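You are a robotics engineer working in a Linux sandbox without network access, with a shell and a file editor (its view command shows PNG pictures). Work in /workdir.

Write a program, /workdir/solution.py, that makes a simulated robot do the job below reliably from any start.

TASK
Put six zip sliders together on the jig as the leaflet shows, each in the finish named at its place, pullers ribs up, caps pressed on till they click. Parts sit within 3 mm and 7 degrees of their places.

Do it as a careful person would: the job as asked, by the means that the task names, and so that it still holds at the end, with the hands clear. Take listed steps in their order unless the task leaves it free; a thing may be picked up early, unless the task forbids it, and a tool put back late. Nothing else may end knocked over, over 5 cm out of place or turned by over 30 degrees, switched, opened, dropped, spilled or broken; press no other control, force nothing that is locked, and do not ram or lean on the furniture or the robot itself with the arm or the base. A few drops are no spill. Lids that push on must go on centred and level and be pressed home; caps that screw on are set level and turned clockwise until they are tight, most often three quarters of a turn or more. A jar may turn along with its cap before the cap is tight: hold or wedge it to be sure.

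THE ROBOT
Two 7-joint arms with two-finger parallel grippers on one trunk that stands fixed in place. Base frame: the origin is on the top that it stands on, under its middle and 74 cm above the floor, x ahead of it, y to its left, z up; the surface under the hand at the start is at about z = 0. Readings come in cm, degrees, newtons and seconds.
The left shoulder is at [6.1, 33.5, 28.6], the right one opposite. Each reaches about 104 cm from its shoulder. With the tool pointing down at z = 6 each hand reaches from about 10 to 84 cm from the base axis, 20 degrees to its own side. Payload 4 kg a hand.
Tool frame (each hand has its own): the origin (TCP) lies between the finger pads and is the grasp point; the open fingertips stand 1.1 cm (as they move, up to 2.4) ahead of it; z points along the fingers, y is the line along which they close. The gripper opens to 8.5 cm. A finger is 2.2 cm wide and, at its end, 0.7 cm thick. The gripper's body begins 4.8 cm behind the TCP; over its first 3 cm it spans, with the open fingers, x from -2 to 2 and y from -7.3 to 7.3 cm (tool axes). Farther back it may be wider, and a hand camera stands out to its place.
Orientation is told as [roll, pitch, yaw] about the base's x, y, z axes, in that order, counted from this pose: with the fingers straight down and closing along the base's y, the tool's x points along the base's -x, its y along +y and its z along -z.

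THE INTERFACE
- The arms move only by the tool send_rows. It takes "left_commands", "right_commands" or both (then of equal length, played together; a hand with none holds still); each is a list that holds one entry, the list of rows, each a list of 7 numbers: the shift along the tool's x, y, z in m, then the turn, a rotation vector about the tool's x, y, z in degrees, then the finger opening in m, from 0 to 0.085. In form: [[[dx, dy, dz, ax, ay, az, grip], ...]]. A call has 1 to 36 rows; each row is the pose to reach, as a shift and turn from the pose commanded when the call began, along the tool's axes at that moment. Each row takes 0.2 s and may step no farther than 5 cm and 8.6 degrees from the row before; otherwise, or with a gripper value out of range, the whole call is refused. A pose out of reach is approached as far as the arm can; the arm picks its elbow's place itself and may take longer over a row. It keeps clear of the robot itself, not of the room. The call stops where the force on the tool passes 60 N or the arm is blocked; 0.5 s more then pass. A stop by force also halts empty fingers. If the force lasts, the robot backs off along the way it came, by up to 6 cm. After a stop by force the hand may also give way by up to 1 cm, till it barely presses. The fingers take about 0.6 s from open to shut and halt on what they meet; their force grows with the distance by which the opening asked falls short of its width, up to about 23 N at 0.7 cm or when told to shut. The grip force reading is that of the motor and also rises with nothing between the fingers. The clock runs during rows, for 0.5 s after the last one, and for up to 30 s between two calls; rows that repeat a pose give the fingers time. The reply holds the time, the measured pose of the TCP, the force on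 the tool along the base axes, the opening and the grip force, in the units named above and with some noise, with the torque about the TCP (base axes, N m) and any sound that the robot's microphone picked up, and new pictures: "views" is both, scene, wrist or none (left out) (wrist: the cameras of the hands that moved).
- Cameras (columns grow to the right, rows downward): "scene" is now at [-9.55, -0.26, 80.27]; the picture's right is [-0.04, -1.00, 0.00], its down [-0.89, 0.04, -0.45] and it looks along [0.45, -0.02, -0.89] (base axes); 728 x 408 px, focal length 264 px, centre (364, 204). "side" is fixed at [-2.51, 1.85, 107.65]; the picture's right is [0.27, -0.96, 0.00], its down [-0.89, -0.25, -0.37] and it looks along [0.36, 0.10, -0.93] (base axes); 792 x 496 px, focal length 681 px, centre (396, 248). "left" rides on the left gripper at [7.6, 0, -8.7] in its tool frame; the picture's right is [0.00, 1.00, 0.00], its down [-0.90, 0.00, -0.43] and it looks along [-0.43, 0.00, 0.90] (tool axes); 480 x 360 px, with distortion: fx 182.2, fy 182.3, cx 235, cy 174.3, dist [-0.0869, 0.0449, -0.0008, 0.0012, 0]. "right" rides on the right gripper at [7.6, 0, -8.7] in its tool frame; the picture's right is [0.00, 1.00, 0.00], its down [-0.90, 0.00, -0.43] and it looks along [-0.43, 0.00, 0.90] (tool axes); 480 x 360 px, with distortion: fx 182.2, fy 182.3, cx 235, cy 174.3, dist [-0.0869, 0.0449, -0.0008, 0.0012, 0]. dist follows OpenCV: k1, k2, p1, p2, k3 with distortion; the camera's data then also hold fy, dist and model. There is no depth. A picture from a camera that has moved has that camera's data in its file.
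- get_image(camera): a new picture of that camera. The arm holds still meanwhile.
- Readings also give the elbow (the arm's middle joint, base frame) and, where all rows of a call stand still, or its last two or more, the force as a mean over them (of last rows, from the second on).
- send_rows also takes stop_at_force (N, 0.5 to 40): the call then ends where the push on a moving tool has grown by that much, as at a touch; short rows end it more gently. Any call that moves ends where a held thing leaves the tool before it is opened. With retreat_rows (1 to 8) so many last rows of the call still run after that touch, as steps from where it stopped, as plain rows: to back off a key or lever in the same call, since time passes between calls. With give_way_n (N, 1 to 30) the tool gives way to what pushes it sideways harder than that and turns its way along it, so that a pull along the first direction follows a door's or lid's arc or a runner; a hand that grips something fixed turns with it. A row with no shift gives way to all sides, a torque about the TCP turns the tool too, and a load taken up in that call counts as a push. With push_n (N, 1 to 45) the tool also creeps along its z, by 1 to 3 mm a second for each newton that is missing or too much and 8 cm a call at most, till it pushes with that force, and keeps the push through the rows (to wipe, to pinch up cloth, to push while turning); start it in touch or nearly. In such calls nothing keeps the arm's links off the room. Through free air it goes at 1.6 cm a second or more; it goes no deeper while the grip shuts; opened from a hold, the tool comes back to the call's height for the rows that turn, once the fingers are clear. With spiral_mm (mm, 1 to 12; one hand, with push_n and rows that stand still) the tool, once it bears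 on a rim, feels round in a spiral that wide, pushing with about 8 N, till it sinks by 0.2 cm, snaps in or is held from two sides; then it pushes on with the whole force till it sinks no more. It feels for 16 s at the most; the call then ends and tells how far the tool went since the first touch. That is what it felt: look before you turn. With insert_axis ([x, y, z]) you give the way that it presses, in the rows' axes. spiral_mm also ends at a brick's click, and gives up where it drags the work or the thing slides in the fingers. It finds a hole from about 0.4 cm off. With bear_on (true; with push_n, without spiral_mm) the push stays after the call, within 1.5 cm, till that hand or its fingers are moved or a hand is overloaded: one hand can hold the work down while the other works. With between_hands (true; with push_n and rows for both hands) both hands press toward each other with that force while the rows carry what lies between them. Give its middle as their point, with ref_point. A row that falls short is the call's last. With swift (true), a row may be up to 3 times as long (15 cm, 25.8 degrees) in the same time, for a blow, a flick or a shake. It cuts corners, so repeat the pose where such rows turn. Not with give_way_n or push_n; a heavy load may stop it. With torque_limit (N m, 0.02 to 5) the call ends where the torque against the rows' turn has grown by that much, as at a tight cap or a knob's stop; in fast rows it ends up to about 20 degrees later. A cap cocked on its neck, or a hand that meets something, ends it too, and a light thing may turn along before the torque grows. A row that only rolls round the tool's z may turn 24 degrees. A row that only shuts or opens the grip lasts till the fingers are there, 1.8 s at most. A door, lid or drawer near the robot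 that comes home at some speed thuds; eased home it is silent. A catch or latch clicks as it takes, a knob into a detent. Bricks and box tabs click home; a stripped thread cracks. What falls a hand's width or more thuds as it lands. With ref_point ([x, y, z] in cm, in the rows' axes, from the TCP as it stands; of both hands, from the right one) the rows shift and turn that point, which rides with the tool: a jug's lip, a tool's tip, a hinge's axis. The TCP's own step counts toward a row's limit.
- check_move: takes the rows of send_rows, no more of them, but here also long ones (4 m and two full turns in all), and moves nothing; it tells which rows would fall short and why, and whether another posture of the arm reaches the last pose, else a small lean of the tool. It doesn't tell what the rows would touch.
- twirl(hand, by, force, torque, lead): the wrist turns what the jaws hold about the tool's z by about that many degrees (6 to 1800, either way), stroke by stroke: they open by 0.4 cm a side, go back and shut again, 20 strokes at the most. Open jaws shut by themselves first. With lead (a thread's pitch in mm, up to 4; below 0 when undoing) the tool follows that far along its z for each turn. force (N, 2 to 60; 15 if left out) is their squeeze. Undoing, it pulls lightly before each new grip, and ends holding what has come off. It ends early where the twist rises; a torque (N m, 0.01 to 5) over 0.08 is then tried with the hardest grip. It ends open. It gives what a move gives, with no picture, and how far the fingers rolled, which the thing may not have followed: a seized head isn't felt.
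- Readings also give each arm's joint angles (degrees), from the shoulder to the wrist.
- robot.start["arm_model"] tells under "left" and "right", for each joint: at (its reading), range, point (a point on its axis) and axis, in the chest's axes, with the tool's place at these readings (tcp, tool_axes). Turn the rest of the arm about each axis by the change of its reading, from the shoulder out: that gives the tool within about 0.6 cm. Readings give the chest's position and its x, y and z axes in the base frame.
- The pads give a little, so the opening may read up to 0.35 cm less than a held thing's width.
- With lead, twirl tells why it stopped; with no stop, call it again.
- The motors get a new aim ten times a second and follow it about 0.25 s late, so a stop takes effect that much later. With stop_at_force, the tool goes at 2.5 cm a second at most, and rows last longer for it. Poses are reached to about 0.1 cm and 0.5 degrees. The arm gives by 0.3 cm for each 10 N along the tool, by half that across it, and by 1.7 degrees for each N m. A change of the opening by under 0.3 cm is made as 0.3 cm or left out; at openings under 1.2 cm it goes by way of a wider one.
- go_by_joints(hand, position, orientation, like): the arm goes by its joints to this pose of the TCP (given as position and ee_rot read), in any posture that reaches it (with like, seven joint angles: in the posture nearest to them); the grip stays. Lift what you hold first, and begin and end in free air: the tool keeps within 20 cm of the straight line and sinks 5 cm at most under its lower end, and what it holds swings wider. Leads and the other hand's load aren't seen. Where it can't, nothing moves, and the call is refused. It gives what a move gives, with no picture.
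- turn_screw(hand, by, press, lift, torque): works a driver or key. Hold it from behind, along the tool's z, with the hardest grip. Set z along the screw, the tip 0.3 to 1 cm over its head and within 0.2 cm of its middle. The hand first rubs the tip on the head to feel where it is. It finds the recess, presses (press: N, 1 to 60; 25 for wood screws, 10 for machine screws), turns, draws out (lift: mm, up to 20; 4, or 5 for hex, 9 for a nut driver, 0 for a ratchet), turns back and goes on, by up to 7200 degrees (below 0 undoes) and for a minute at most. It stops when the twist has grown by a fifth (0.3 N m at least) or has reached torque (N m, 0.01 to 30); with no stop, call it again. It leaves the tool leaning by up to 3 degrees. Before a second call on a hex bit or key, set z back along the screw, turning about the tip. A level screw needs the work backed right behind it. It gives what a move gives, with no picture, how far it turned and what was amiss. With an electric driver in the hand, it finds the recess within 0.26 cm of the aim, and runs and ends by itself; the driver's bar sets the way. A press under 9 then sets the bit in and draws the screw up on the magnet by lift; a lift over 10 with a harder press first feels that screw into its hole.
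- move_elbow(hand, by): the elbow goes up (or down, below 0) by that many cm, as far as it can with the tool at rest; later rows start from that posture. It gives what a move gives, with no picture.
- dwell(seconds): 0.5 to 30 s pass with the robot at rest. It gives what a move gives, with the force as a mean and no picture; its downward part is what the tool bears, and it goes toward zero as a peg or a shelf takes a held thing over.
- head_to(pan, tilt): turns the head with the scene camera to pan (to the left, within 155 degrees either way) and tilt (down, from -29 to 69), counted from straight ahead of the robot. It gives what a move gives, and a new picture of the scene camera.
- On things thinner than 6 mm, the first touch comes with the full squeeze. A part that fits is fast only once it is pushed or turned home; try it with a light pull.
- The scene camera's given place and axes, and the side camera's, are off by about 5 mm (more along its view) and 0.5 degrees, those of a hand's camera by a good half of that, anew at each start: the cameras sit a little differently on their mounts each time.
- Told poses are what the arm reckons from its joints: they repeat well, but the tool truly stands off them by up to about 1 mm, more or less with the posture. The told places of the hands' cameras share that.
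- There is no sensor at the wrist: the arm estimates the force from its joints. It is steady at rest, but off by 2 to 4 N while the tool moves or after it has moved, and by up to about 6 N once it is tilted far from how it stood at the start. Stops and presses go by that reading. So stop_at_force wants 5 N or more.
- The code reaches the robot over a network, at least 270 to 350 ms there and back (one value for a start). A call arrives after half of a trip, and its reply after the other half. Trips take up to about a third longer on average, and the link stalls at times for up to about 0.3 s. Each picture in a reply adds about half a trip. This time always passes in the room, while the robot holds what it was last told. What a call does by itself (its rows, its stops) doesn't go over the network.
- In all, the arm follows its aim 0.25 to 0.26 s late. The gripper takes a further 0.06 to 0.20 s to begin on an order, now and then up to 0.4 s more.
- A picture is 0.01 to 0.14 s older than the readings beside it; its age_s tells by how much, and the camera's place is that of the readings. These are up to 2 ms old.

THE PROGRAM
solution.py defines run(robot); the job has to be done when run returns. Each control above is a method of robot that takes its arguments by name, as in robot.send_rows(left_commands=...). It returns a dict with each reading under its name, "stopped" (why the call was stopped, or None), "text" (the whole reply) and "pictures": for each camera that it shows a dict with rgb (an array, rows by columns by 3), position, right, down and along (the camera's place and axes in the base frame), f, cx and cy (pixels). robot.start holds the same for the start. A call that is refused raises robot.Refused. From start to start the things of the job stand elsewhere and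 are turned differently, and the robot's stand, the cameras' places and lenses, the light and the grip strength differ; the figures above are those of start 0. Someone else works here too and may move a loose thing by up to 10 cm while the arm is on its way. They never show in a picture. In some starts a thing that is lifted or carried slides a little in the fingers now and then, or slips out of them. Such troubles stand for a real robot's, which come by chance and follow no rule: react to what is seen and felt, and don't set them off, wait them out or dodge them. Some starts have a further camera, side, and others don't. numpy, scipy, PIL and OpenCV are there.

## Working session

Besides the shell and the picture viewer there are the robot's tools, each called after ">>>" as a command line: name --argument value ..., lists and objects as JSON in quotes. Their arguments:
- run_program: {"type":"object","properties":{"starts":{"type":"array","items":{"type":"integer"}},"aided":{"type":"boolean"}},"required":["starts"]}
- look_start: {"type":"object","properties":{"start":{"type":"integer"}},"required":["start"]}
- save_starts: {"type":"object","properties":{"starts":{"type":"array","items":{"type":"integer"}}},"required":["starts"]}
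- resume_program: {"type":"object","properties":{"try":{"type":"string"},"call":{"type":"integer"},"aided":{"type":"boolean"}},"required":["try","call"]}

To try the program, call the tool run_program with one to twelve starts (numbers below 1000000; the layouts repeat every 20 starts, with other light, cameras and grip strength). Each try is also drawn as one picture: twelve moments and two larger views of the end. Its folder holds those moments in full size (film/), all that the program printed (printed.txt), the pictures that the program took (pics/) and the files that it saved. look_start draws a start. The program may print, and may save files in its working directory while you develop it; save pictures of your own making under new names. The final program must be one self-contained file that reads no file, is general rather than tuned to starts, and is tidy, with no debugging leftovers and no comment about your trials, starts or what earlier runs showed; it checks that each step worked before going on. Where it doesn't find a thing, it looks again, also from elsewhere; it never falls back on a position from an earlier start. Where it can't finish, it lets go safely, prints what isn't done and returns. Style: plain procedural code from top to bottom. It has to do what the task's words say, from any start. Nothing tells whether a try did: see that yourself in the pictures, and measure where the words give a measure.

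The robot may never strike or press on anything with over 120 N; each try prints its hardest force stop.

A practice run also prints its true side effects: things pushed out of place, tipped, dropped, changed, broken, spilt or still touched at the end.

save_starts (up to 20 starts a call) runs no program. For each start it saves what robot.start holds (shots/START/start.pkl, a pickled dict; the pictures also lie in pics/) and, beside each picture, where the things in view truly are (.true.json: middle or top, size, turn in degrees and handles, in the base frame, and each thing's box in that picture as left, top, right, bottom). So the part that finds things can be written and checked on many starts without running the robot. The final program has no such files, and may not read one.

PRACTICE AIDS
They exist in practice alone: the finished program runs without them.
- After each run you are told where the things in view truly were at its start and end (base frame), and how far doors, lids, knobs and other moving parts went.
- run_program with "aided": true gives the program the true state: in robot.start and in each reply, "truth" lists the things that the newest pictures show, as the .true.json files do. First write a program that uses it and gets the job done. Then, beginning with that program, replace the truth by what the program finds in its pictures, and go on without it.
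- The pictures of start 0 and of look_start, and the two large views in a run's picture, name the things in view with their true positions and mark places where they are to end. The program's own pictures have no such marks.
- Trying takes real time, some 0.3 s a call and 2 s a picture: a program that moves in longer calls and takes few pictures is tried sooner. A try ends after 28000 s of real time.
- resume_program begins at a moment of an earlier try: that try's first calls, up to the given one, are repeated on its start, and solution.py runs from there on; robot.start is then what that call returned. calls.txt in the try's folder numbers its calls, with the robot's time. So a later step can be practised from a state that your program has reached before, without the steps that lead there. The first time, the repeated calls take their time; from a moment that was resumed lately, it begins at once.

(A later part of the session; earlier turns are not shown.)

```bash
cd /workdir; cat src/a_head.py src/g_plan.py
```

```text
"""Puts six zip sliders together on the jig, in the order that the leaflet shows.

Lengths are in cm and angles in degrees. A pose is a 4 x 4 matrix in the base frame.
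The jig's frame lies on its plate, at the holders' stops, with x along the holders.
The board's frame is where the jig's was at first; the plate can slide on the board.
A part's frame lies on its underside, with x the way it points on the jig.
"""
import math
from contextlib import suppress
from itertools import permutations, product
from types import SimpleNamespace

import cv2
import numpy as np
from scipy import ndimage
from scipy.spatial.transform import Rotation

HANDS = ("left", "right")
DOWN = np.diag([-1.0, 1.0, -1.0])
CAMERA_AT = np.array([7.6, 0.0, -8.7])
CAMERA_AXES = np.array([[0.0, 1.0, 0.0], [-0.9031, 0.0, -0.4294], [-0.4294, 0.0, 0.9031]]).T

BOARD_TOP, RAIL_TOP, PLATE_TOP = 0.9, 1.8, 1.9
BOARD = (-11.75, 17.2, -32.95, 32.95)
PLATE = (-8.95, 4.35, -17.05, 17.05)
RAILS = [(x - 0.28, x + 0.28, -14.9, 14.9) for x in (10.45, 13.85)]
HOLDER_YS = 5.6 * (2.5 - np.arange(6))
KINDS = ("body", "puller", "cap")
SEAT = {"body": (-1.75, 0.0, 0.0), "puller": (0.875, 0.0, 1.1), "cap": (-1.99, 0.0, 1.1)}
LABEL_X, LANE_X, RACK_X, WALL_Y = -8.05, -5.6, 11.9, -66.5
CELL = 0.05
TIME_ALLOWED = 5400


# ---------------------------------------------------------------- geometry

def frame(position=(0, 0, 0), axes=np.eye(3)):
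    pose = np.eye(4)
    pose[:3, :3], pose[:3, 3] = axes, position
    return pose


def turn(x=0.0, y=0.0, z=0.0):
    return Rotation.from_rotvec([x, y, z], degrees=True).as_matrix()


def apply(pose, points):
    return np.asarray(points, float) @ pose[:3, :3].T + pose[:3, 3]


def undo(pose, points):
    return (np.asarray(points, float) - pose[:3, 3]) @ pose[:3, :3]


def apply_all(poses, points):
    return poses[:, None, :3, 3] + points @ poses[:, :3, :3].transpose(0, 2, 1)


def shifted(pose, x=0.0, y=0.0, z=0.0):
    return frame((x, y, z)) @ pose


def unit(vectors):
    return vectors / np.maximum(np.linalg.norm(vectors, axis=-1, keepdims=True), 1e-9)


def wrap(angle):
    return (angle + 180.0) % 360.0 - 180.0


def heading(vector):
    return np.degrees(np.arctan2(vector[1], vector[0]))


def angle_between(a, b):
    return np.degrees(np.arccos(np.clip(np.dot(unit(np.asarray(a)), unit(np.asarray(b))), -1, 1)))


def apart(a, b):
    """Distance between two points, seen from above."""
    return np.hypot(a[0] - b[0], a[1] - b[1])


def box_corners(xs, ys, zs):
    return np.array(list(product(xs, ys, zs)), float)


# ---------------------------------------------------------------- shapes

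def rect(x0, x1, y0, y1):
    return np.array([(x0, y0), (x1, y0), (x1, y1), (x0, y1)], float)


def mirrored(half):
    half = np.array(half, float)
    return np.vstack([half * (1, -1), half[::-1]])


def along_line(a, b, spacing):
    count = max(1, round(np.linalg.norm(b - a) / spacing))
    return a + (np.arange(count)[:, None] + 0.5) / count * (b - a)


def inside(shape, points):
    cells = ((points - shape.low) / CELL).astype(int)
    return shape.filled.take(np.ravel_multi_index(tuple(np.moveaxis(cells, -1, 0)), shape.filled.shape, mode="clip"))


def solid(slabs, spacing=0.2):
    """A shape made of slabs (bottom, top, outline, holes...): its voxels and points along its edges."""
    blocks = [np.array([(x, y, z) for x, y in outline for z in (z0, z1)]) for z0, z1, outline, *_ in slabs]
    corners = np.vstack(blocks)
    low, high = corners.min(0), corners.max(0)
    shape = SimpleNamespace(low=low - 4 * CELL, middle=(low + high) / 2, size=high - low, blocks=blocks)
    shape.filled = np.zeros(np.ceil(shape.size / CELL + 8).astype(int), bool)
    edges = []
    for z0, z1, *rings in slabs:
        layer = np.zeros(4 * np.array(shape.filled.shape[:2]), np.uint8)
        cv2.fillPoly(layer, [np.round((ring - shape.low[:2])[:, ::-1] / CELL * 4).astype(np.int32) for ring in rings], 1)
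        first, last = np.round((np.array([z0, z1]) - shape.low[2]) / CELL).astype(int)
        shape.filled[layer[2::4, 2::4] > 0, first:last] = True
        for ring in rings:
            for before, a, b in zip(np.roll(ring, 1, 0), ring, np.roll(ring, -1, 0)):
                edges += [(np.append(a, z), np.append(b, z)) for z in (z0, z1)]
                if angle_between(a - before, b - a) > 60:
                    edges.append((np.append(a, z0), np.append(a, z1)))
    points, tangents = [], []
    for a, b in edges:
        line, tangent = along_line(a, b, spacing), unit(b - a)
        across = np.array([1.0, 0, 0]) if tangent[2] else np.cross(tangent, (0, 0, 1))
        around = [0.06 * (i * across + j * np.cross(tangent, across)) for i, j in product((-1, 1), repeat=2)]
        real = inside(shape, line[:, None] + around).sum(1) % 2 == 1
        points += list(line[real])
        tangents += [(b - a) / len(line)] * real.sum()
    shape.points, shape.tangents = np.array(points), np.array(tangents)
    return shape


def holder_slabs(y):
    return [(0.33, 0.77, rect(-2.25, 0.0, y - 0.6, y + 0.6)), (0.0, 0.77, rect(0.0, 2.2, y - 0.74, y + 0.74)),
            (0.0, 1.1, rect(2.2, 3.6, y - 1.2, y + 1.2)),
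            (1.1, 1.55, rect(2.2, 3.6, y - 1.2, y - 1.0)), (1.1, 1.55, rect(2.2, 3.6, y + 1.0, y + 1.2))]


BODY_OUTLINE = mirrored([(-1.7, 0.68), (-1.3, 1.04), (-0.9, 1.17), (-0.5, 1.12), (-0.1, 1.0), (0.3, 0.87), (1.7, 0.86)])
PULLER_OUTLINE = mirrored([(-3.0, 0.85), (2.4, 0.85), (2.75, 0.77), (3.0, 0.46)])
PULLER_WINDOW = rect(-2.73, -1.6, -0.595, 0.595)
CAP_OUTLINE = rect(-1.0, 1.0, -0.41, 0.41)
SHAPES = {
    "body": solid([(0.0, 0.27, BODY_OUTLINE), (0.84, 1.1, BODY_OUTLINE), (0.27, 0.84, rect(-1.62, -0.7, -0.31, 0.31)),
                   (0.27, 0.84, rect(0.31, 1.7, 0.72, 0.86)), (0.27, 0.84, rect(0.31, 1.7, -0.86, -0.72)),
                   (1.1, 1.6, rect(-1.08, -0.56, -0.245, 0.245)), (1.1, 1.6, rect(0.085, 0.605, -0.245, 0.245))]),
    "puller": solid([(0.0, 0.28, PULLER_OUTLINE, PULLER_WINDOW, rect(2.33, 2.56, -0.34, 0.34))]),
    "cap": solid([(0.65, 0.8, CAP_OUTLINE), (0.41, 0.65, CAP_OUTLINE, rect(-0.86, 0.86, -0.27, 0.27))]
                 + [(0.0, 0.41, rect(*xs, *ys)) for xs in ((-1.0, -0.31), (0.31, 1.0)) for ys in ((-0.41, -0.27), (0.27, 0.41))]
                 + [(0.0, 0.41, rect(*xs, -0.3, 0.3)) for xs in ((-1.0, -0.86), (0.86, 1.0))], 0.15),
}
HOLDERS = solid([slab for y in (-5.6, 0, 5.6) for slab in holder_slabs(y)], 0.25)
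JIG = solid([(-1.0, 0.0, rect(*PLATE))] + [slab for y in HOLDER_YS for slab in holder_slabs(y)], 0.35)


def tip_depth(opening):
    """How far the fingertips stand ahead of the TCP."""
    return np.sqrt(5.7 ** 2 - (opening / 2 - 0.63) ** 2) - 3.285


def wire(paths, spacing):
    """A shape that is only lines, and hides nothing."""
    lines = [along_line(a, b, spacing) for path in map(np.array, paths) for a, b in zip(path, path[1:])]
    return SimpleNamespace(points=np.vstack(lines), tangents=np.vstack([np.gradient(line, axis=0) for line in lines]),
                           middle=np.zeros(3), low=np.zeros(3), filled=np.zeros((1, 1, 1), bool))


OPEN_PADS = wire([np.array(path) * (1, side, 1) for side in (1, -1) for path in (
    [(-1.09, 4.26, -1.4), (-1.09, 4.26, 1.08), (0.85, 4.26, 1.08), (0.85, 5.07, 1.08), (0.85, 5.07, 0.4)],
    [(0.85, 4.56, 1.08), (0.85, 4.56, -2.41), (0.85, 5.07, -2.41)])], 0.15)
LEAFLET = wire([[(23.3, -21, 5.7), (19.2, -21, -1.2), (19.2, 21, -1.2), (23.3, 21, 5.7)]], 0.4)


# ---------------------------------------------------------------- choosing grips

FACES = {"body": [(1, 1.72, box_corners(np.linspace(0.4, 1.65, 6), [0], np.linspace(0.05, 1.05, 6))),
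                  (0, 3.4, box_corners([0], np.linspace(-0.65, 0.65, 6), np.linspace(0.05, 1.05, 6)))],
         "cap": [(1, 0.88, box_corners(np.linspace(-0.95, 0.95, 8), [0], np.linspace(0.1, 0.7, 5))),
                 (0, 2.06, box_corners([0], np.linspace(-0.36, 0.36, 5), np.linspace(0.1, 0.7, 5)))]}
BODY_BULGE = box_corners((-1.2, -0.8, -0.4, 0.0, 0.2), [0], (0.1, 0.5, 1.0))
END_PITCHES = (-42, -36, -28, -15, 15, 35, 50, 62, 68)
TIPPING = {"body": (48, 100), "puller": (40, 40), "cap": (28, 112)}  # let go at less tilt, a part falls upright, or on its side


def finger_points(opening, held_width):
    """Points on the hand's lower side, as the fingers go from an opening to a width."""
    points = []
    for gap in np.linspace(held_width + 0.35, opening, 3):
        points.append(box_corners(np.linspace(-1.1, 1.1, 8), gap / 2 + np.array([0.02, 0.4, 0.8]), [tip_depth(gap)]))
    tip, half = tip_depth(opening), opening / 2
    points += [box_corners((-1.1, 1.1), (half, half + 0.8), tip - np.array([0.4, 0.8, 1.3, 2.0, 3.0])),
               box_corners((-0.8, 0, 0.8), [half + 1.1], [tip - 0.7]), box_corners((-0.9, 0, 0.9), [half + 1.7], [tip - 2.0]),
               box_corners((-1.6, 0, 1.6), [half + 3.4], [tip - 3.5]), box_corners((-2.1, 2.1), (1, 3, 5, 7.4), [-4.8]),
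               box_corners((-4.0, 4.0), (1, 3), (-7.0, -9.5)), box_corners([9.5], [2.0], (-7.5, -10.0))]
    points = np.vstack(points)
    return np.vstack([points, points * (1, -1, 1)])


def obstacles(job, but):
    """Height maps of all but one part: with a tight margin round each thing, with a wide one, and of the parts alone."""
    others = [part for part in job.parts if part is not but]
    tight, wide = (cv2.dilate(height_map(job, others), cv2.getStructuringElement(cv2.MORPH_ELLIPSE, (size, size))) for size in (3, 9))
    return SimpleNamespace(tight=tight, wide=wide, parts=heap(job, np.full_like(tight, -9), blocks_of(others)))


def headroom(job, height, poses, points):
    points = apply_all(poses, points)
    return (points[..., 2] - height[cells_of(job, points)]).min(1)


def on_pad_corner(point, yaw, pitch, held_width):
    """The tool pose that puts the lower corner of the pads at a point."""
    axes = hand_at((0, 0, 0), yaw, pitch)[:3, :3]
    return frame(point - axes @ (math.copysign(1.1, -pitch), 0, tip_depth(held_width)), axes)


def grip_of(grip, held_width, cost, least=None, fits=False, pinch=False):
    """A tool pose in a part's frame, with the width that it spans and the least that the fingers may shut to.

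    fits: the part can be fitted in this grip. pinch: the fingertips have to bear on the ground.
    """
    return SimpleNamespace(grip=grip, width=held_width, cost=cost, least=least or held_width - 0.4, fits=fits, pinch=pinch)


def fitting_grips(kind):
    """Grips that leave room to fit a part on the jig."""
    if kind == "body":
        return [grip_of(hand_at((1.5, 0, 2.58), yaw), 1.72, 0.0, fits=True) for yaw in (180, 0)]
    if kind == "cap":
        return [grip_of(hand_at((0, 0, 2.61), yaw), 0.88, 0.0, fits=True) for yaw in (180, 0)]
    return [grip_of(on_pad_corner(np.array([x, 0, -depth]), yaw, pitch, 1.7), 1.7, cost + 0.85 - x, fits=True)
            for yaw, pitch in ((180, -15), (0, 15)) for x in (0.85, 0.3) for depth, cost in ((0.35, 0.0), (0.2, 2.0), (0.0, 4.0))]


def pinching_grips():
    """Grips on the thin sides or ends of a puller that lies on the ground."""
    grips = [grip_of(hand_at((x, 0, 0.12 + tip_depth(1.7)), yaw), 1.7, 12 + abs(x), fits=x == 0, pinch=True)
             for yaw in (180, 0) for x in (0, -0.6, 0.6, -1.2, 1.2, -1.9, 1.9)]
    for yaw in (90, -90):
        grips += [grip_of(hand_at((0, y, 0.12 + tip_depth(6.0)), yaw), 6.0, 13 + abs(y), pinch=True) for y in (-0.6, -0.3, 0, 0.3, 0.6)]
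        grips += [grip_of(on_pad_corner(np.array([0, 0.45 * np.sign(yaw * pitch), 0.12]), yaw, pitch, 6.0), 6.0, 17, pinch=True) for pitch in (-14, 14)]
    return grips


def puller_grips():
    """Grips with a corner of the pads on the sides or the ends of a puller that stands proud of the ground."""
    grips = []
    for (depth, cost), yaw in product(((0.65, 0.0), (0.35, 0.5), (0.2, 2.5), (0.0, 4.5)), (0, 90, 180, 270)):
        on_ends = yaw % 180 == 90
        for pitch, x in product(END_PITCHES, [0]) if on_ends else product((-15, 15), np.arange(-2.4, 2.0, 0.7)):
            slope, held_width = math.tan(math.radians(abs(pitch))), 6.0 if on_ends else 1.7
            off_centre = min((depth + 0.14) * (1 / slope - slope) / 2, 0.5)
            corner = turn(z=yaw) @ (np.sign(pitch) * off_centre, 0, -depth) + (x, 0, 0)
            grips.append(grip_of(on_pad_corner(corner, yaw, pitch, held_width), held_width, 2 + cost + abs(x) / 2 + on_ends))
    return grips


def carrying_grips(part):
    """Grips across the flat faces of a body or a cap, at any pitch."""
    grips = []
    for (axis, held_width, face), sign in product(FACES[part.kind], (1, -1)):
        closing, up = sign * np.eye(3)[axis], part.pose[2, :3]
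        if abs(closing @ up) > 0.7:
            continue
        down = unit(closing * (closing @ up) - up)
        for pitch in range(-40, 41, 10):
            ahead = turn(*(closing * pitch)) @ down
            axes = np.column_stack([np.cross(closing, ahead), closing, ahead])
            for shift, depth in product(np.arange(-1.2, 1.3, 0.3), np.arange(-0.1, 0.8, 0.15)):
                grip = frame(face.mean(0) + axes @ (shift, 0, depth - tip_depth(held_width)), axes)
                covered = [(np.abs(x) < 1.05) & (z < tip_depth(held_width) - 0.05)
                           for x, _, z in (undo(grip, face).T, undo(grip, BODY_BULGE).T)]
                share = covered[0].mean()
                if share > 0.25 and not (part.kind == "body" and axis == 1 and covered[1].any()):
                    grips.append(grip_of(grip, held_width, 7 * (1 - share) + 30 * max(0.45 - share, 0) + 0.4 * abs(shift) + 0.5 * (axis == 0)))
    return grips


def loose_grips(part):
    """Grips from any side on whatever of a part stands out; it turns in the fingers as they shut."""
    shape, grips = SHAPES[part.kind], []
    for yaw, (pitch, roll) in product(range(0, 360, 15), ((0, 0), (20, 0), (-20, 0), (35, 0), (-35, 0), (-42, 0), (0, 17), (0, -17))):
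        axes = part.pose[:3, :3].T @ hand_at((0, 0, 0), yaw, pitch)[:3, :3] @ turn(x=roll)
        x, y, z = ((shape.points - shape.middle) @ axes).T
        askew = min(angle_between(np.abs(axes[:, 1]), axis) for axis in np.eye(3))
        for shift, depth in product(np.linspace(-0.7, 0.7, 5) * x.max(), (0.25, 0.45, 0.7, 1.1)):
            beside = np.abs(x - shift) < 1.1
            tip = z[beside].min() + depth
            between = beside & (z < tip)
            span = math.ceil(np.ptp(y[between]) / 0.25) * 0.25
            if between.mean() > 0.15 and 0.8 < span < 3.9:
                middle = (shift, (y[between].min() + y[between].max()) / 2, tip - tip_depth(span))
                grips.append(grip_of(frame(shape.middle + axes @ middle, axes), span, 6 + askew / 8 + abs(shift) + 2 / depth, 0.7))
    return grips


def ways_to_take(job, part, grips, maps):
    """Those of the grips that the fingers have room for, each with a pose, an opening and a cost."""
    ways = []
    for held_width in {grip.width for grip in grips}:
        group = [grip for grip in grips if grip.width == held_width]
        aligned = part.pose @ np.array([grip.grip for grip in group])
        openings = held_width + np.array([1.6, 1.1, 0.65])
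        for skew in (0,) if part.flat or group[0].least == 0.7 else (0, 12, -12, 24, -24):
            poses = aligned @ frame((0, 0, 2.0), turn(x=skew)) @ frame((0, 0, -2.0))
            failures = sum((np.abs(poses - failed) < (0.3, 0.3, 0.3, 1.2)).all((1, 2)) for failed in job.failed_grips)
            extra = 6.0 * failures + abs(skew) / 5
            if part.kind == "puller":
                pressed = np.array([shifted(pose, z=-0.45 * grip.pinch) for pose, grip in zip(poses, group)])
                extra = extra + 100 * (headroom(job, maps.parts, pressed, finger_points(held_width - 0.4, held_width - 0.75)) < 0)
            costs = []
            for opening, cost in zip(openings, (0.0, 0.7, 2.5)):
                points = finger_points(opening, held_width)
                tight, wide = (np.minimum(headroom(job, height, poses, points), headroom(job, height, poses, points - (0, 0, 1.0)))
                               for height in (maps.tight, maps.wide))
                costs.append(cost + 100 * (tight < 0.08) + 3.0 * (wide < 0.05) + extra)
            for grip, pose, options in zip(group, poses, np.transpose(costs)):
                if options.min() < 100:
                    ways.append(SimpleNamespace(**{**vars(grip), "pose": pose, "opening": openings[options.argmin()], "cost": grip.cost + options.min()}))
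    return ways


def in_lane(place, part):
    """Whether a body stands before its holder, or on it, so that it can be slid home."""
    x, y, z = undo(place.holder, part.pose[:3, 3])
    return part.flat and -7.2 < x < -1 and abs(y) < 0.8 and abs(z) < 0.3 and angle_between(part.pose[:3, 0], place.holder[:3, 0]) < 20


def way_to_set_down(job, hand, part, way, place, maps):
    """The best pose in which to let go of a part for a new grip, and its cost."""
    shape = SHAPES[part.kind]
    if part.kind == "puller":
        spots = np.vstack([apply(job.board, [(RACK_X, y, 0) for y in np.arange(-13, 13.1, 2.6)]),
                           apply(job.jig, [(-5.8, y, 0) for y in (-12, -6, 0, 6, 12)])])
    else:
        spots = apply(job.jig, [(LANE_X, y, 0) for y in np.arange(-14, 14.1, 2.8)])
    spot_costs = np.minimum(apart(spots.T, place.holder[:3, 3]) - 5.5, 20) / 6
    if part.kind == "body":
        spot_costs += 4 * (spot_costs > 0.05)
    if part.kind == "puller":
        spot_costs = 5.0 * (np.arange(len(spots)) > 10) + apart(spots.T, middle_of(part)) / 8
    for other in job.parts:
        if other is not part and not other.seated:
            spot_costs += 100 * (apart(spots.T, middle_of(other)) < 4.2)
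    upright = np.degrees(np.arctan2(way.grip[2, 0], -way.grip[2, 2]))
    pitches = {float(np.clip(upright + np.clip(-upright, -by, by), -30, 65)) for by in (0, 12, 24, 36)} | {np.clip(upright, -30, 55)}
    if part.ribs == "down":
        pitches |= {pitch for pitch in END_PITCHES if abs(pitch - upright) > 102}
    turns = np.array([hand_at((0, 0, 0), heading(job.jig[:, 0]) + yaw, pitch) for pitch in pitches for yaw in range(0, 360, 30)])
    poses = np.tile(turns, (len(spots), 1, 1))
    body = undo(way.grip, shape.points[::4])
    poses[:, :3, 3] = np.repeat(spots, len(turns), axis=0) - apply_all(poses, undo(way.grip, shape.middle)[None])[:, 0]
    gaps = headroom(job, job.ground, poses, body)
    lifts = np.maximum(0.04 - gaps, 0.08 - headroom(job, maps.wide, poses, finger_points(way.width + 1.0, way.width)))
    if part.kind == "puller":
        lifts = np.where(lifts + gaps < 0.5, 0.04 - gaps, lifts)
    poses[:, 2, 3] += lifts
    lying = poses @ np.linalg.inv(way.grip)
    tilts = np.degrees(np.arccos(np.clip(lying[:, 2, 2], -1, 1)))
    yaws = wrap(heading(lying[:, :3, 0].T) - heading(job.jig[:, 0]))
    yaws = np.abs(wrap(2 * yaws) / 2 if part.kind == "cap" else yaws)
    to_turn = (tilts[:, None] > TIPPING[part.kind]).sum(1)
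    if part.ribs == "down":
        to_turn, tilts = 0, np.where(tilts > 102, 2 * np.maximum(120 - tilts, 0), 300 + 2 * tilts)
    off_ends = shape.middle + [(side * (shape.size[0] / 2 + gap), y, z) for side in (-1, 1) for gap in (0.5, 1.3) for y, z in COMPASS]
    cramped = (maps.wide[cells_of(job, apply_all(lying, off_ends))] > PLATE_TOP + 0.1).any(1)
    costs = np.repeat(spot_costs, len(turns)) + strain(job, hand, poses) + 6 * (lifts + gaps) + tilts / 10 + 100 * (headroom(job, maps.tight, poses, body) < -0.1)
    costs += np.where(to_turn, 22 * to_turn + 20 * np.abs(lying[:, 2, 0]) + 12 * cramped, yaws / 45 + 3 * (yaws > 10))
    return poses[costs.argmin()], costs.min()


def best_way(job, part, place, ways, maps):
    """The cheapest of these ways to take a part, with the hand for it and any stop at which to set the part down."""
    best = None
    for hand in HANDS if ways else ():
        poses = np.array([way.pose for way in ways])
        costs = np.maximum(strain(job, hand, poses), strain(job, hand, poses @ frame((0, 0, -3.5))))
        costs += [way.cost + 1.0 * (hand != part.hand) for way in ways]
        for index in np.argsort(costs + [6 * (not way.fits) for way in ways])[:150]:
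            way, cost = ways[index], costs[index]
            if cost > (100 if best is None else best.cost - 6 * (not way.fits)):
                continue
            stop, onward = None, 100
            if way.fits:
                onward = strain(job, hand, (seat_of(place, part.kind) @ way.grip)[None])[0]
            if onward >= 100:
                stop, onward = way_to_set_down(job, hand, part, way, place, maps)
                onward += 6
            if cost + onward < (100 if best is None else best.cost):
                best = SimpleNamespace(**{**vars(way), "hand": hand, "stop": stop, "cost": cost + onward})
    return best


def plan_grip(job, part, place, may_fit=True):
    """The best way to take a part: to fit it at its place at once, or else to set it down for a better grip."""
    maps = obstacles(job, part)
    grips = fitting_grips(part.kind) + (puller_grips() + pinching_grips() if part.kind == "puller" else carrying_grips(part))
    ways = ways_to_take(job, part, grips, maps)
    if part.kind == "body":
        on_tongue = undo(place.holder, part.pose[:3, 3])[0] > -4.1
        may_fit &= in_lane(place, part) and (on_tongue or not part.regrip)
    else:
        may_fit &= (part.ribs == "up" if part.kind == "puller" else part.flat) and not part.regrip
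    for way in ways:
        way.fits &= may_fit
    plan = best_way(job, part, place, ways, maps)
    if plan is None or plan.cost > 35 + 30 * (part.pose[2, 2] < -0.5 or part.ribs == "down") or part.misses > 1:
        plan = best_way(job, part, place, ways + ways_to_take(job, part, loose_grips(part), maps), maps)
    points = apply(part.pose, SHAPES[part.kind].points)
    if plan is not None and (maps.parts[cells_of(job, points)] > points[:, 2].max() + 0.15).mean() > 0.1:
        plan.cost += 25
    return plan
```

```bash
cd /workdir; cat src/h_work.py
```

```text
# ---------------------------------------------------------------- taking, carrying and setting down

CARRY_GAP, CARRY_HEIGHT = 1.1, 3.15
PAD_GIVE = 0.05  # of each cm by which the hand aims below a thing that it presses on
TRIES_IN_A_ROW, MOST_TRIES = 8, 40
PECKS = ((0, 0), (0.2, 0), (-0.2, 0), (0, 0.15), (0, -0.15), (0.42, 0), (-0.42, 0))


def holds(job, plan):
    return plan.least < width(job, plan.hand) < plan.width + 0.35


def held_pose(job, hand):
    return tool_pose(job, hand) @ np.linalg.inv(job.held.grip)


def lower(job, hand, goal, force=10):
    """Brings a hand the last stretch to a pose, with a halt on the way that corrects its aim."""
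    return (move(job, hand, [goal @ frame((0, 0, -0.9))], hold=1, stop_at_force=force)
            and move(job, hand, [goal], hold=1, step=0.5, stop_at_force=force))


def let_go(job, hand, opening):
    """Opens the fingers and draws them away."""
    if job.held is not None:
        job.held.pose = held_pose(job, hand)
    move(job, hand, opening=opening, hold=3, touching=True)
    job.held = None
    move(job, hand, [job.aim[hand] @ frame((0, 0, -2.5))], step=1.0)


def take(job, part, plan):
    """Shuts a hand on a part, after a last look at it; gives False if it doesn't hold it."""
    hand, shape, middle, job.fresh = plan.hand, SHAPES[part.kind], middle_of(part), None
    view = photograph(job, hand, plan.pose @ frame((0, 0, -3.5)), plan.opening)
    check = fit(shape, part.pose, [view], (0.3, 0.3, 0.02, 0.001, 0.001, 5), cover(job, middle, part))
    moved = np.abs(apply(check.pose, shape.points) - apply(part.pose, shape.points)).max()
    print("  check", round(moved, 2), np.round(check.shares, 2))  #dev
    if (moved > 0.3 or check.shares[0] < 0.37) and not part.confirmed:
        part.confirmed = look_again(job, part, hand) and apart(middle_of(part), middle) < 0.3
        return False
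    part.confirmed = False
    if lower(job, hand, plan.pose):
        if plan.pinch:
            move(job, hand, [shifted(plan.pose, z=-0.45)], step=0.2, touching=True)
        move(job, hand, opening=0.0, hold=4, touching=True)
        x, _, z = undo(plan.pose, tool_pose(job, hand)[:3, 3])
        part.grip = plan.grip @ frame((x, 0, z))
        log_state(job, hand, "shut", part)  #dev
        if holds(job, plan):
            job.held = part
            return True
    part.failures, part.misses = part.failures + 1, part.misses + 1
    job.failed_grips.append(plan.pose)
    let_go(job, hand, plan.opening)
    look_again(job, part, hand)
    return False


def ways_across(job, start, end):
    """Lists of stops between two points: first those that keep off the holders and are short."""
    (_, first, _), (_, last, _) = undo(job.jig, [start, end])
    stops = [(LANE_X, last), (LANE_X, first), (RACK_X, last)] + [(x, y) for x in (LANE_X, 9.0) for y in (-19.5, 19.5)]
    stops = [apply(job.jig, (x, y, start[2] - PLATE_TOP)) for x, y in stops]

    def cost(way):
        corners = [start, *way, (end[0], end[1], start[2])]
        x, y, _ = undo(job.jig, np.vstack([along_line(np.array(a), np.array(b), 0.5) for a, b in zip(corners, corners[1:])])).T
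        return len(x) + 10 * ((x > -4.6) & (x < 8) & (np.abs(y) < 17)).sum()

    return sorted((way for count in range(4) for way in permutations(stops, count)), key=cost)


def skim(job, plan, goal):
    """Poses that take the held part to above a goal, low and over level ground, where a slip does least harm."""
    hand, part, at = plan.hand, job.held, job.aim[plan.hand]
    middle = undo(part.grip, SHAPES[part.kind].middle)
    start, end = apply(at, middle), apply(goal, middle)
    points = np.vstack([undo(part.grip, SHAPES[part.kind].points[::3]), finger_points(plan.width + 0.35, plan.width)])
    height = np.maximum(cv2.dilate(obstacles(job, part).wide, np.ones((5, 5))) + CARRY_GAP, CARRY_HEIGHT)
    need = min(0.8, *room(job, hand, np.array([at, goal]))) - 0.3
    for way in ways_across(job, start, end)[:25]:
        for turning_leg in np.argsort(-np.linalg.norm(np.diff([start, *way, end], axis=0), axis=1)):
            axes = [(at if leg < turning_leg else goal)[:3, :3] for leg in range(len(way))]
            poses = np.array([at] + path(job, hand, [frame(stop - turned @ middle, turned) for stop, turned in zip(way, axes)] + [goal], 1.8))
            poses[:, 2, 3] = ndimage.maximum_filter1d(poses[:, 2, 3] - headroom(job, height, poses, points), 5)
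            if room(job, hand, poses).min() > need:
                return [poses[0], *poses, poses[-1]]
    return route(job, hand, goal)[:-1]


def still_held(job, plan, way=()):
    """Whether the hand still holds its part; if not, the part is looked for, a little way back along the hand's path."""
    part, at = job.held, tool_pose(job, plan.hand)
    if holds(job, plan):
        return True
    if len(way):
        at = way[max(np.argmin([np.linalg.norm(pose - at) for pose in way]) - 2, 0)]
    let_go(job, plan.hand, plan.opening)
    lose(job, part, apply(at, undo(part.grip, SHAPES[part.kind].middle)))
    return False


def put_down(job, plan, pose):
    """Lowers the held part the last stretch to a pose of the hand, lets go and looks at how it lies."""
    part = job.held
    move(job, plan.hand, [pose], hold=1, step=0.5, stop_at_force=8)
    log_state(job, plan.hand, "put down", part)  #dev
    let_go(job, plan.hand, plan.width + 1.0)
    part.regrip = False
    look_again(job, part, plan.hand)


def carry(job, plan, goal):
    """Carries the held part to a pose of the hand; gives False if it was lost on the way, or had to be put back."""
    hand, way = plan.hand, []
    arrived = move(job, hand, [shifted(job.aim[hand], z=0.8)], step=0.4, touching=True, stop_at_force=14)
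    if arrived and holds(job, plan):
        way = skim(job, plan, goal) + [goal]
        arrived = move(job, hand, way, hold=1)
        if not arrived and holds(job, plan):
            travel(job, hand, shifted(plan.pose, z=0.9))
    if not still_held(job, plan, way):
        return False
    if not arrived:
        job.held.failures += 1
        job.failed_grips.append(plan.pose)
        put_down(job, plan, plan.pose)
    return arrived


# ---------------------------------------------------------------- assembling

def off_seat(place, part):
    """How far a part is from its seat: along the holder, across it, upward, and in degrees."""
    seat = seat_of(place, part.kind)
    ends = np.array([(0.0, 0, 0)] if part.kind == "cap" else [(-1.5, 0, 0), (1.5, 0, 0)])
    x, y, z = np.abs(undo(seat, apply(part.pose, SHAPES[part.kind].middle + ends)) - SHAPES[part.kind].middle - ends).max(0)
    turned = angle_between(part.pose[:3, 0], seat[:3, 0])
    return np.array([x, y, z, max(min(turned, 180 - turned) if part.kind == "cap" else turned, angle_between(part.pose[:3, 2], seat[:3, 2]))])


def sits_well(place, part, leeway=0.0):
    """Whether a body or a puller lies at its seat, truly enough for the next part to go on."""
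    limits = np.array((0.17, 0.17, 0.1, 4) if part.kind == "body" else (0.15, 0.14, 0.23, 4.2))
    return (off_seat(place, part) < limits + np.array((1, 1, 1, 25)) * min(leeway + 0.03 * part.failures, 0.11)).all()


def seat_part(job, place, part):
    part.seated, place.parts[part.kind] = True, part
    note_supports(job)


def unseat_part(job, place, kind):
    part = place.parts.pop(kind)
    part.seated, part.failures = False, part.failures + 1
    note_supports(job)


def measure_place(job, place):
    """Measures a holder and the parts on it in the latest views; a part that has left its seat counts as loose again."""
    views, offset = job.look.views, float(np.clip(place.y, HOLDER_YS[-2], HOLDER_YS[1]))
    found = fit(HOLDERS, job.jig @ frame((0, offset, 0)), views, (0.3, 0.3, 0.001, 0.001, 0.001, 0.001), cover(job, place.holder[:3, 3]))
    place.holder, place.hand = found.pose @ frame((0, place.y - offset, 0)), job.look.hand
    print("  holder", np.round(undo(job.jig, place.holder[:3, 3]) - (0, place.y, 0), 2), np.round(found.shares, 2))  #dev
    well = True
    for kind, part in list(place.parts.items()):
        if well:
            found = fit_at_seat(job, place, kind, views, part)
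            part.pose = found.pose
            well = np.mean(found.shares) > 0.3 and sits_well(place, part, 0.07)
        if not well:
            unseat_part(job, place, kind)
    return well


def slide_body(job, part, plan, place):
    """Slides the held body along the plate onto its holder's tongue, up to the stop."""
    hand, way = plan.hand, place.holder[:3, 0]
    home = seat_of(place, "body") @ part.grip
    home[2, 3] = job.aim[hand][2, 3] - 0.08
    left = (home[:3, 3] - job.aim[hand][:3, 3]) @ way
    move(job, hand, [shifted(home, *(-way * left))], hold=1, step=0.4, touching=True)
    log_state(job, hand, "lined up", part)  #dev
    move(job, hand, [shifted(home, *(way * 0.22))], hold=2, step=0.4, touching=True, stop_at_force=16)
    short = (home[:3, 3] - tool_pose(job, hand)[:3, 3]) @ way
    log_state(job, hand, "slid short %.2f" % short, part)  #dev
    back = left - short if short > 0.5 else 0.0
    move(job, hand, [shifted(tool_pose(job, hand), *(-way * back))], hold=1, step=0.4, touching=True)
    let_go(job, hand, 3.0)
    return True


def lay_puller(job, part, plan, place):
    """Lays the held puller with its crossbar between the body's lugs and its tail in the holder's cradle."""
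    hand, seat = plan.hand, seat_of(place, "puller")
    if not carry(job, plan, shifted(seat, z=1.3) @ part.grip):
        return False
    goal = shifted(seat @ part.grip, z=0.04)
    move(job, hand, [shifted(goal, z=0.7)], hold=1, step=0.5)
    if not still_held(job, plan):
        return False
    move(job, hand, [goal], hold=1, step=0.3, touching=True, stop_at_force=8)
    log_state(job, hand, "laid", part)  #dev
    let_go(job, hand, 2.8)
    return True


def set_cap(job, part, plan, place):
    """Sets the held cap over the body's lugs, feeling about till it sinks over them; else stands it before the holder."""
    hand, seat = plan.hand, seat_of(place, "cap")
    before = seat @ frame((LANE_X - SEAT["cap"][0], 0, 0)) @ part.grip
    if not carry(job, plan, shifted(before, z=0.3)):
        return False
    move(job, hand, [shifted(before, z=1.0), shifted(seat @ part.grip, z=1.0)], step=1.0)
    for x, y in PECKS:
        goal = seat @ frame((x, y, 0)) @ part.grip
        move(job, hand, [shifted(goal, z=0.75)], hold=1)
        if not still_held(job, plan):
            return False
        move(job, hand, [shifted(goal, z=0.7)], hold=1)
        move(job, hand, [shifted(goal, z=0.05)], hold=2, step=0.2, touching=True)
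        height = tool_pose(job, hand)[2, 3] - goal[2, 3]
        log_state(job, hand, "set %s %.2f" % ((x, y), height), part)  #dev
        if height < 0.475:
            # Fingers that open while they still bear on the cap can make it catch before it is down.
            move(job, hand, [shifted(tool_pose(job, hand), z=np.clip(0.42 - height, 0.03, 0.17))], hold=1, touching=True)
            let_go(job, hand, 2.2)
            return True
        move(job, hand, [shifted(goal, z=1.0)], touching=True)
    cap_failed(job, part, place)
    move(job, hand, [shifted(before, z=1.0), shifted(before, z=-0.2)], step=1.0)
    if still_held(job, plan):
        put_down(job, plan, shifted(before, z=0.04 - SEAT["cap"][2]))
    return False


def cap_failed(job, part, place):
    """Has the place measured anew; after every second failure its puller, which may be in the way, is laid anew too."""
    part.failures, place.hand, place.cap_failures = part.failures + 1, None, place.cap_failures + 1
    if place.cap_failures % 2 == 0:
        place.parts["puller"].regrip = True
        unseat_part(job, place, "puller")


def push_cap(job, hand, top):
    """Presses with the shut fingertips, ever harder; gives whether the cap clicked down, and how high it stands then."""
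    move(job, hand, [shifted(top, z=1.5)], opening=0.0, hold=4)
    height = 0.0
    for depth in (0.1, 0.45, 0.7, 0.95, 1.2, 1.5):
        moved = move(job, hand, [shifted(top, z=-depth)], hold=2, step=0.3, touching=True)
        before, height = height, tool_pose(job, hand)[2, 3] - top[2, 3] + PAD_GIVE * depth
        log_state(job, hand, "press %.2f: %.2f" % (depth, height), None)  #dev
        down = (job.clicked or depth == 1.5) and -0.2 < height < (0.14 if job.clicked and before - height > 0.06 else 0.09)
        if down or not moved or not -0.2 < height < 0.5:
            break
    move(job, hand, [shifted(top, z=2.5)], step=1.0)
    return down, height


def ease_cap(job, hand, top):
    """Pulls at a cap that has caught before it was down, till it pops free, and sets it back."""
    grip = shifted(top, z=-0.38)
    move(job, hand, [shifted(grip, z=1.5)], opening=2.2, hold=3)
    move(job, hand, [grip], hold=1, step=0.4, touching=True)
    move(job, hand, opening=0.0, hold=4, touching=True)
    for lift in (0.3, 0.45, 0.6, 0.75, 0.9):
        if job.clicked:
            move(job, hand, [shifted(grip, z=lift)], hold=1, step=0.2, touching=True)
            log_state(job, hand, "pull %.2f: %.2f" % (lift, tool_pose(job, hand)[2, 3] - grip[2, 3]), None)  #dev
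    move(job, hand, [shifted(grip, z=0.2)], hold=2, step=0.2, touching=True)
    let_go(job, hand, 2.2)


def nudge_home(job, place, hand):
    """Pushes a finished slider by its cap to the holder's stop: setting the cap can draw it back a little."""
    _, y, _ = undo(place.holder, seat_of(place, "cap")[:3, 3])
    start, end = (frame(apply(place.holder, (SEAT["cap"][0] - back, y, 1.4 + tip_depth(0.0))), job.aim[hand][:3, :3]) for back in (2.8, 2.05))
    if headroom(job, obstacles(job, None).tight, start[None], finger_points(0.35, 0.0))[0] > 0.1:
        move(job, hand, [shifted(start, z=1.5), start], hold=1, step=1.0)
        move(job, hand, [end], hold=1, step=0.25, touching=True)
        log_state(job, hand, "nudged %.2f" % undo(place.holder, tool_pose(job, hand)[:3, 3])[0], None)  #dev
        move(job, hand, [start, shifted(start, z=2.5)], step=1.0)


def press_cap(job, part, place, hand):
    """Presses home a cap that stands at its seat; one that won't click is looked at, to be set anew."""
    tops = np.array([seat_of(place, "cap") @ hand_at((0, 0, 0.83 + tip_depth(0.0)), yaw) for yaw in (0, 180)])
    near = tops[:, :3, 0] @ job.aim[hand][:3, 0] > 0
    top = tops[np.argmin(strain(job, hand, tops) - 50 * near)]
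    if apart(job.aim[hand][:3, 3], top[:3, 3]) > 1.5:
        travel(job, hand, shifted(top, z=2.5))
    down, height = push_cap(job, hand, top)
    if job.clicked and not down:
        ease_cap(job, hand, top)
        down, height = push_cap(job, hand, top)
    if down or (job.clicked and abs(height) < 0.25):
        part.pose = seat_of(place, "cap")
        seat_part(job, place, part)
        nudge_home(job, place, hand)
        return
    views = look_at(job, place.holder[:3, 3] + (-1, 0, 0), hand)
    found = identify(job, middle_of(part), views, ["cap"], part)
    log_found(job, "unpressed", middle_of(part), found)  #dev
    felt = height > -0.08
    if found or felt:
        update(job, part, found or fit_at_seat(job, place, "cap", views, part))
    part.regrip, part.confirmed = True, felt
    cap_failed(job, part, place)
    if not (found or felt):
        lose(job, part, middle_of(part))


def fit_on(job, part, plan, place):
    """Takes a part, fits it at its place and checks the outcome."""
    hand = plan.hand
    if part.kind != "body" and place.hand != hand:
        look_at(job, seat_of(place, "body")[:3, 3], hand)
    if (part.kind == "body" or place.hand != hand) and not measure_place(job, place):
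        return
    if not take(job, part, plan) or not {"body": slide_body, "puller": lay_puller, "cap": set_cap}[part.kind](job, part, plan, place):
        return
    if part.kind == "cap":
        press_cap(job, part, place, hand)
        return
    views = look_at(job, place.holder[:3, 3] + (-1, 0, 0), hand)
    found = fit_at_seat(job, place, part.kind, views, part)
    part.pose, part.flat, part.hand = found.pose, found.flat, hand
    if np.mean(found.shares) > 0.36 and measure_place(job, place) and sits_well(place, part):
        seat_part(job, place, part)
        return
    part.failures, place.hand = part.failures + 1, None
    part.regrip = part.failures % 2 == 0
    look_again(job, part, hand, views)


def on_the_plate(job, part):
    x, y, _ = undo(job.jig, middle_of(part))
    return PLATE[0] < x < PLATE[1] + 1 and abs(y) < PLATE[3]


def in_the_way(place, kind, part):
    """Whether a loose part lies where the hand and its load pass to fit a part of this kind."""
    x, y, _ = undo(place.holder, apply(part.pose, SHAPES[part.kind].points)).T
    return ((x > (-7.8 if kind == "body" else -3.4)) & (x < 4) & (np.abs(y) < (1.2 if kind == "cap" else 2.2))).any()


def work_on(job, place, kind):
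    """Does the next thing that it takes to get a part of the right finish onto its place."""
    loose = [part for part in job.parts if not part.seated]
    plans = [(plan_grip(job, part, place), part) for part in loose if part.kind == kind and part.finish == place.finish]
    if not plans:
        take_stock(job, survey(job))
        place.tries[kind] += 5
        return
    plan, part = min(plans, key=lambda pair: (pair[0].cost if pair[0] else 200) + 4 * pair[1].failures - 30 * on_the_plate(job, pair[1])
                     + apart(middle_of(pair[1]), place.holder[:3, 3]) / 8)
    blockers = [other for other in loose if other is not part and other.misses < 5 and in_the_way(place, kind, other)]
    if blockers:
        part, farthest = blockers[0], max(job.places, key=lambda other: abs(other.y - place.y))
        plan = plan_grip(job, part, farthest, may_fit=False)
    log_plan(job, part, plan, place)  #dev
    may_stay = not blockers and not part.regrip and job.fresh is part and part.ribs != "down"
    if part.kind == "puller" and part.ribs is None and part.pose[2, 2] > 0.9:
        look_for_ribs(job, part)
    elif may_stay and kind != "cap" and sits_well(place, part):
        seat_part(job, place, part)
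    elif may_stay and kind == "cap" and (off_seat(place, part) < (0.2, 0.2, 0.7, 20)).all():
        press_cap(job, part, place, part.hand)
    elif place.tries[kind] == 1 and (plan is None or plan.cost > 20):
        place.tries[kind] += TRIES_IN_A_ROW
    elif part.misses > 2 and part.trust < 1.15 and not part.confirmed:
        job.false.append(middle_of(part))
        lose(job, part, middle_of(part))
    elif kind == "body" and not blockers and job.fresh is not part and sits_well(place, part, 0.11):
        look_again(job, part)
    elif plan is None:
        part.failures, part.misses, place.tries[kind] = part.failures + 1, part.misses + 1, place.tries[kind] + 3
        look_again(job, part)
    elif plan.stop is not None:
        if take(job, part, plan) and carry(job, plan, shifted(plan.stop, z=0.9)):
            put_down(job, plan, plan.stop)
    elif kind == "body" and (job.fresh is not part or part.hand != plan.hand):
        look_again(job, part, plan.hand)
    else:
        fit_on(job, part, plan, place)
```

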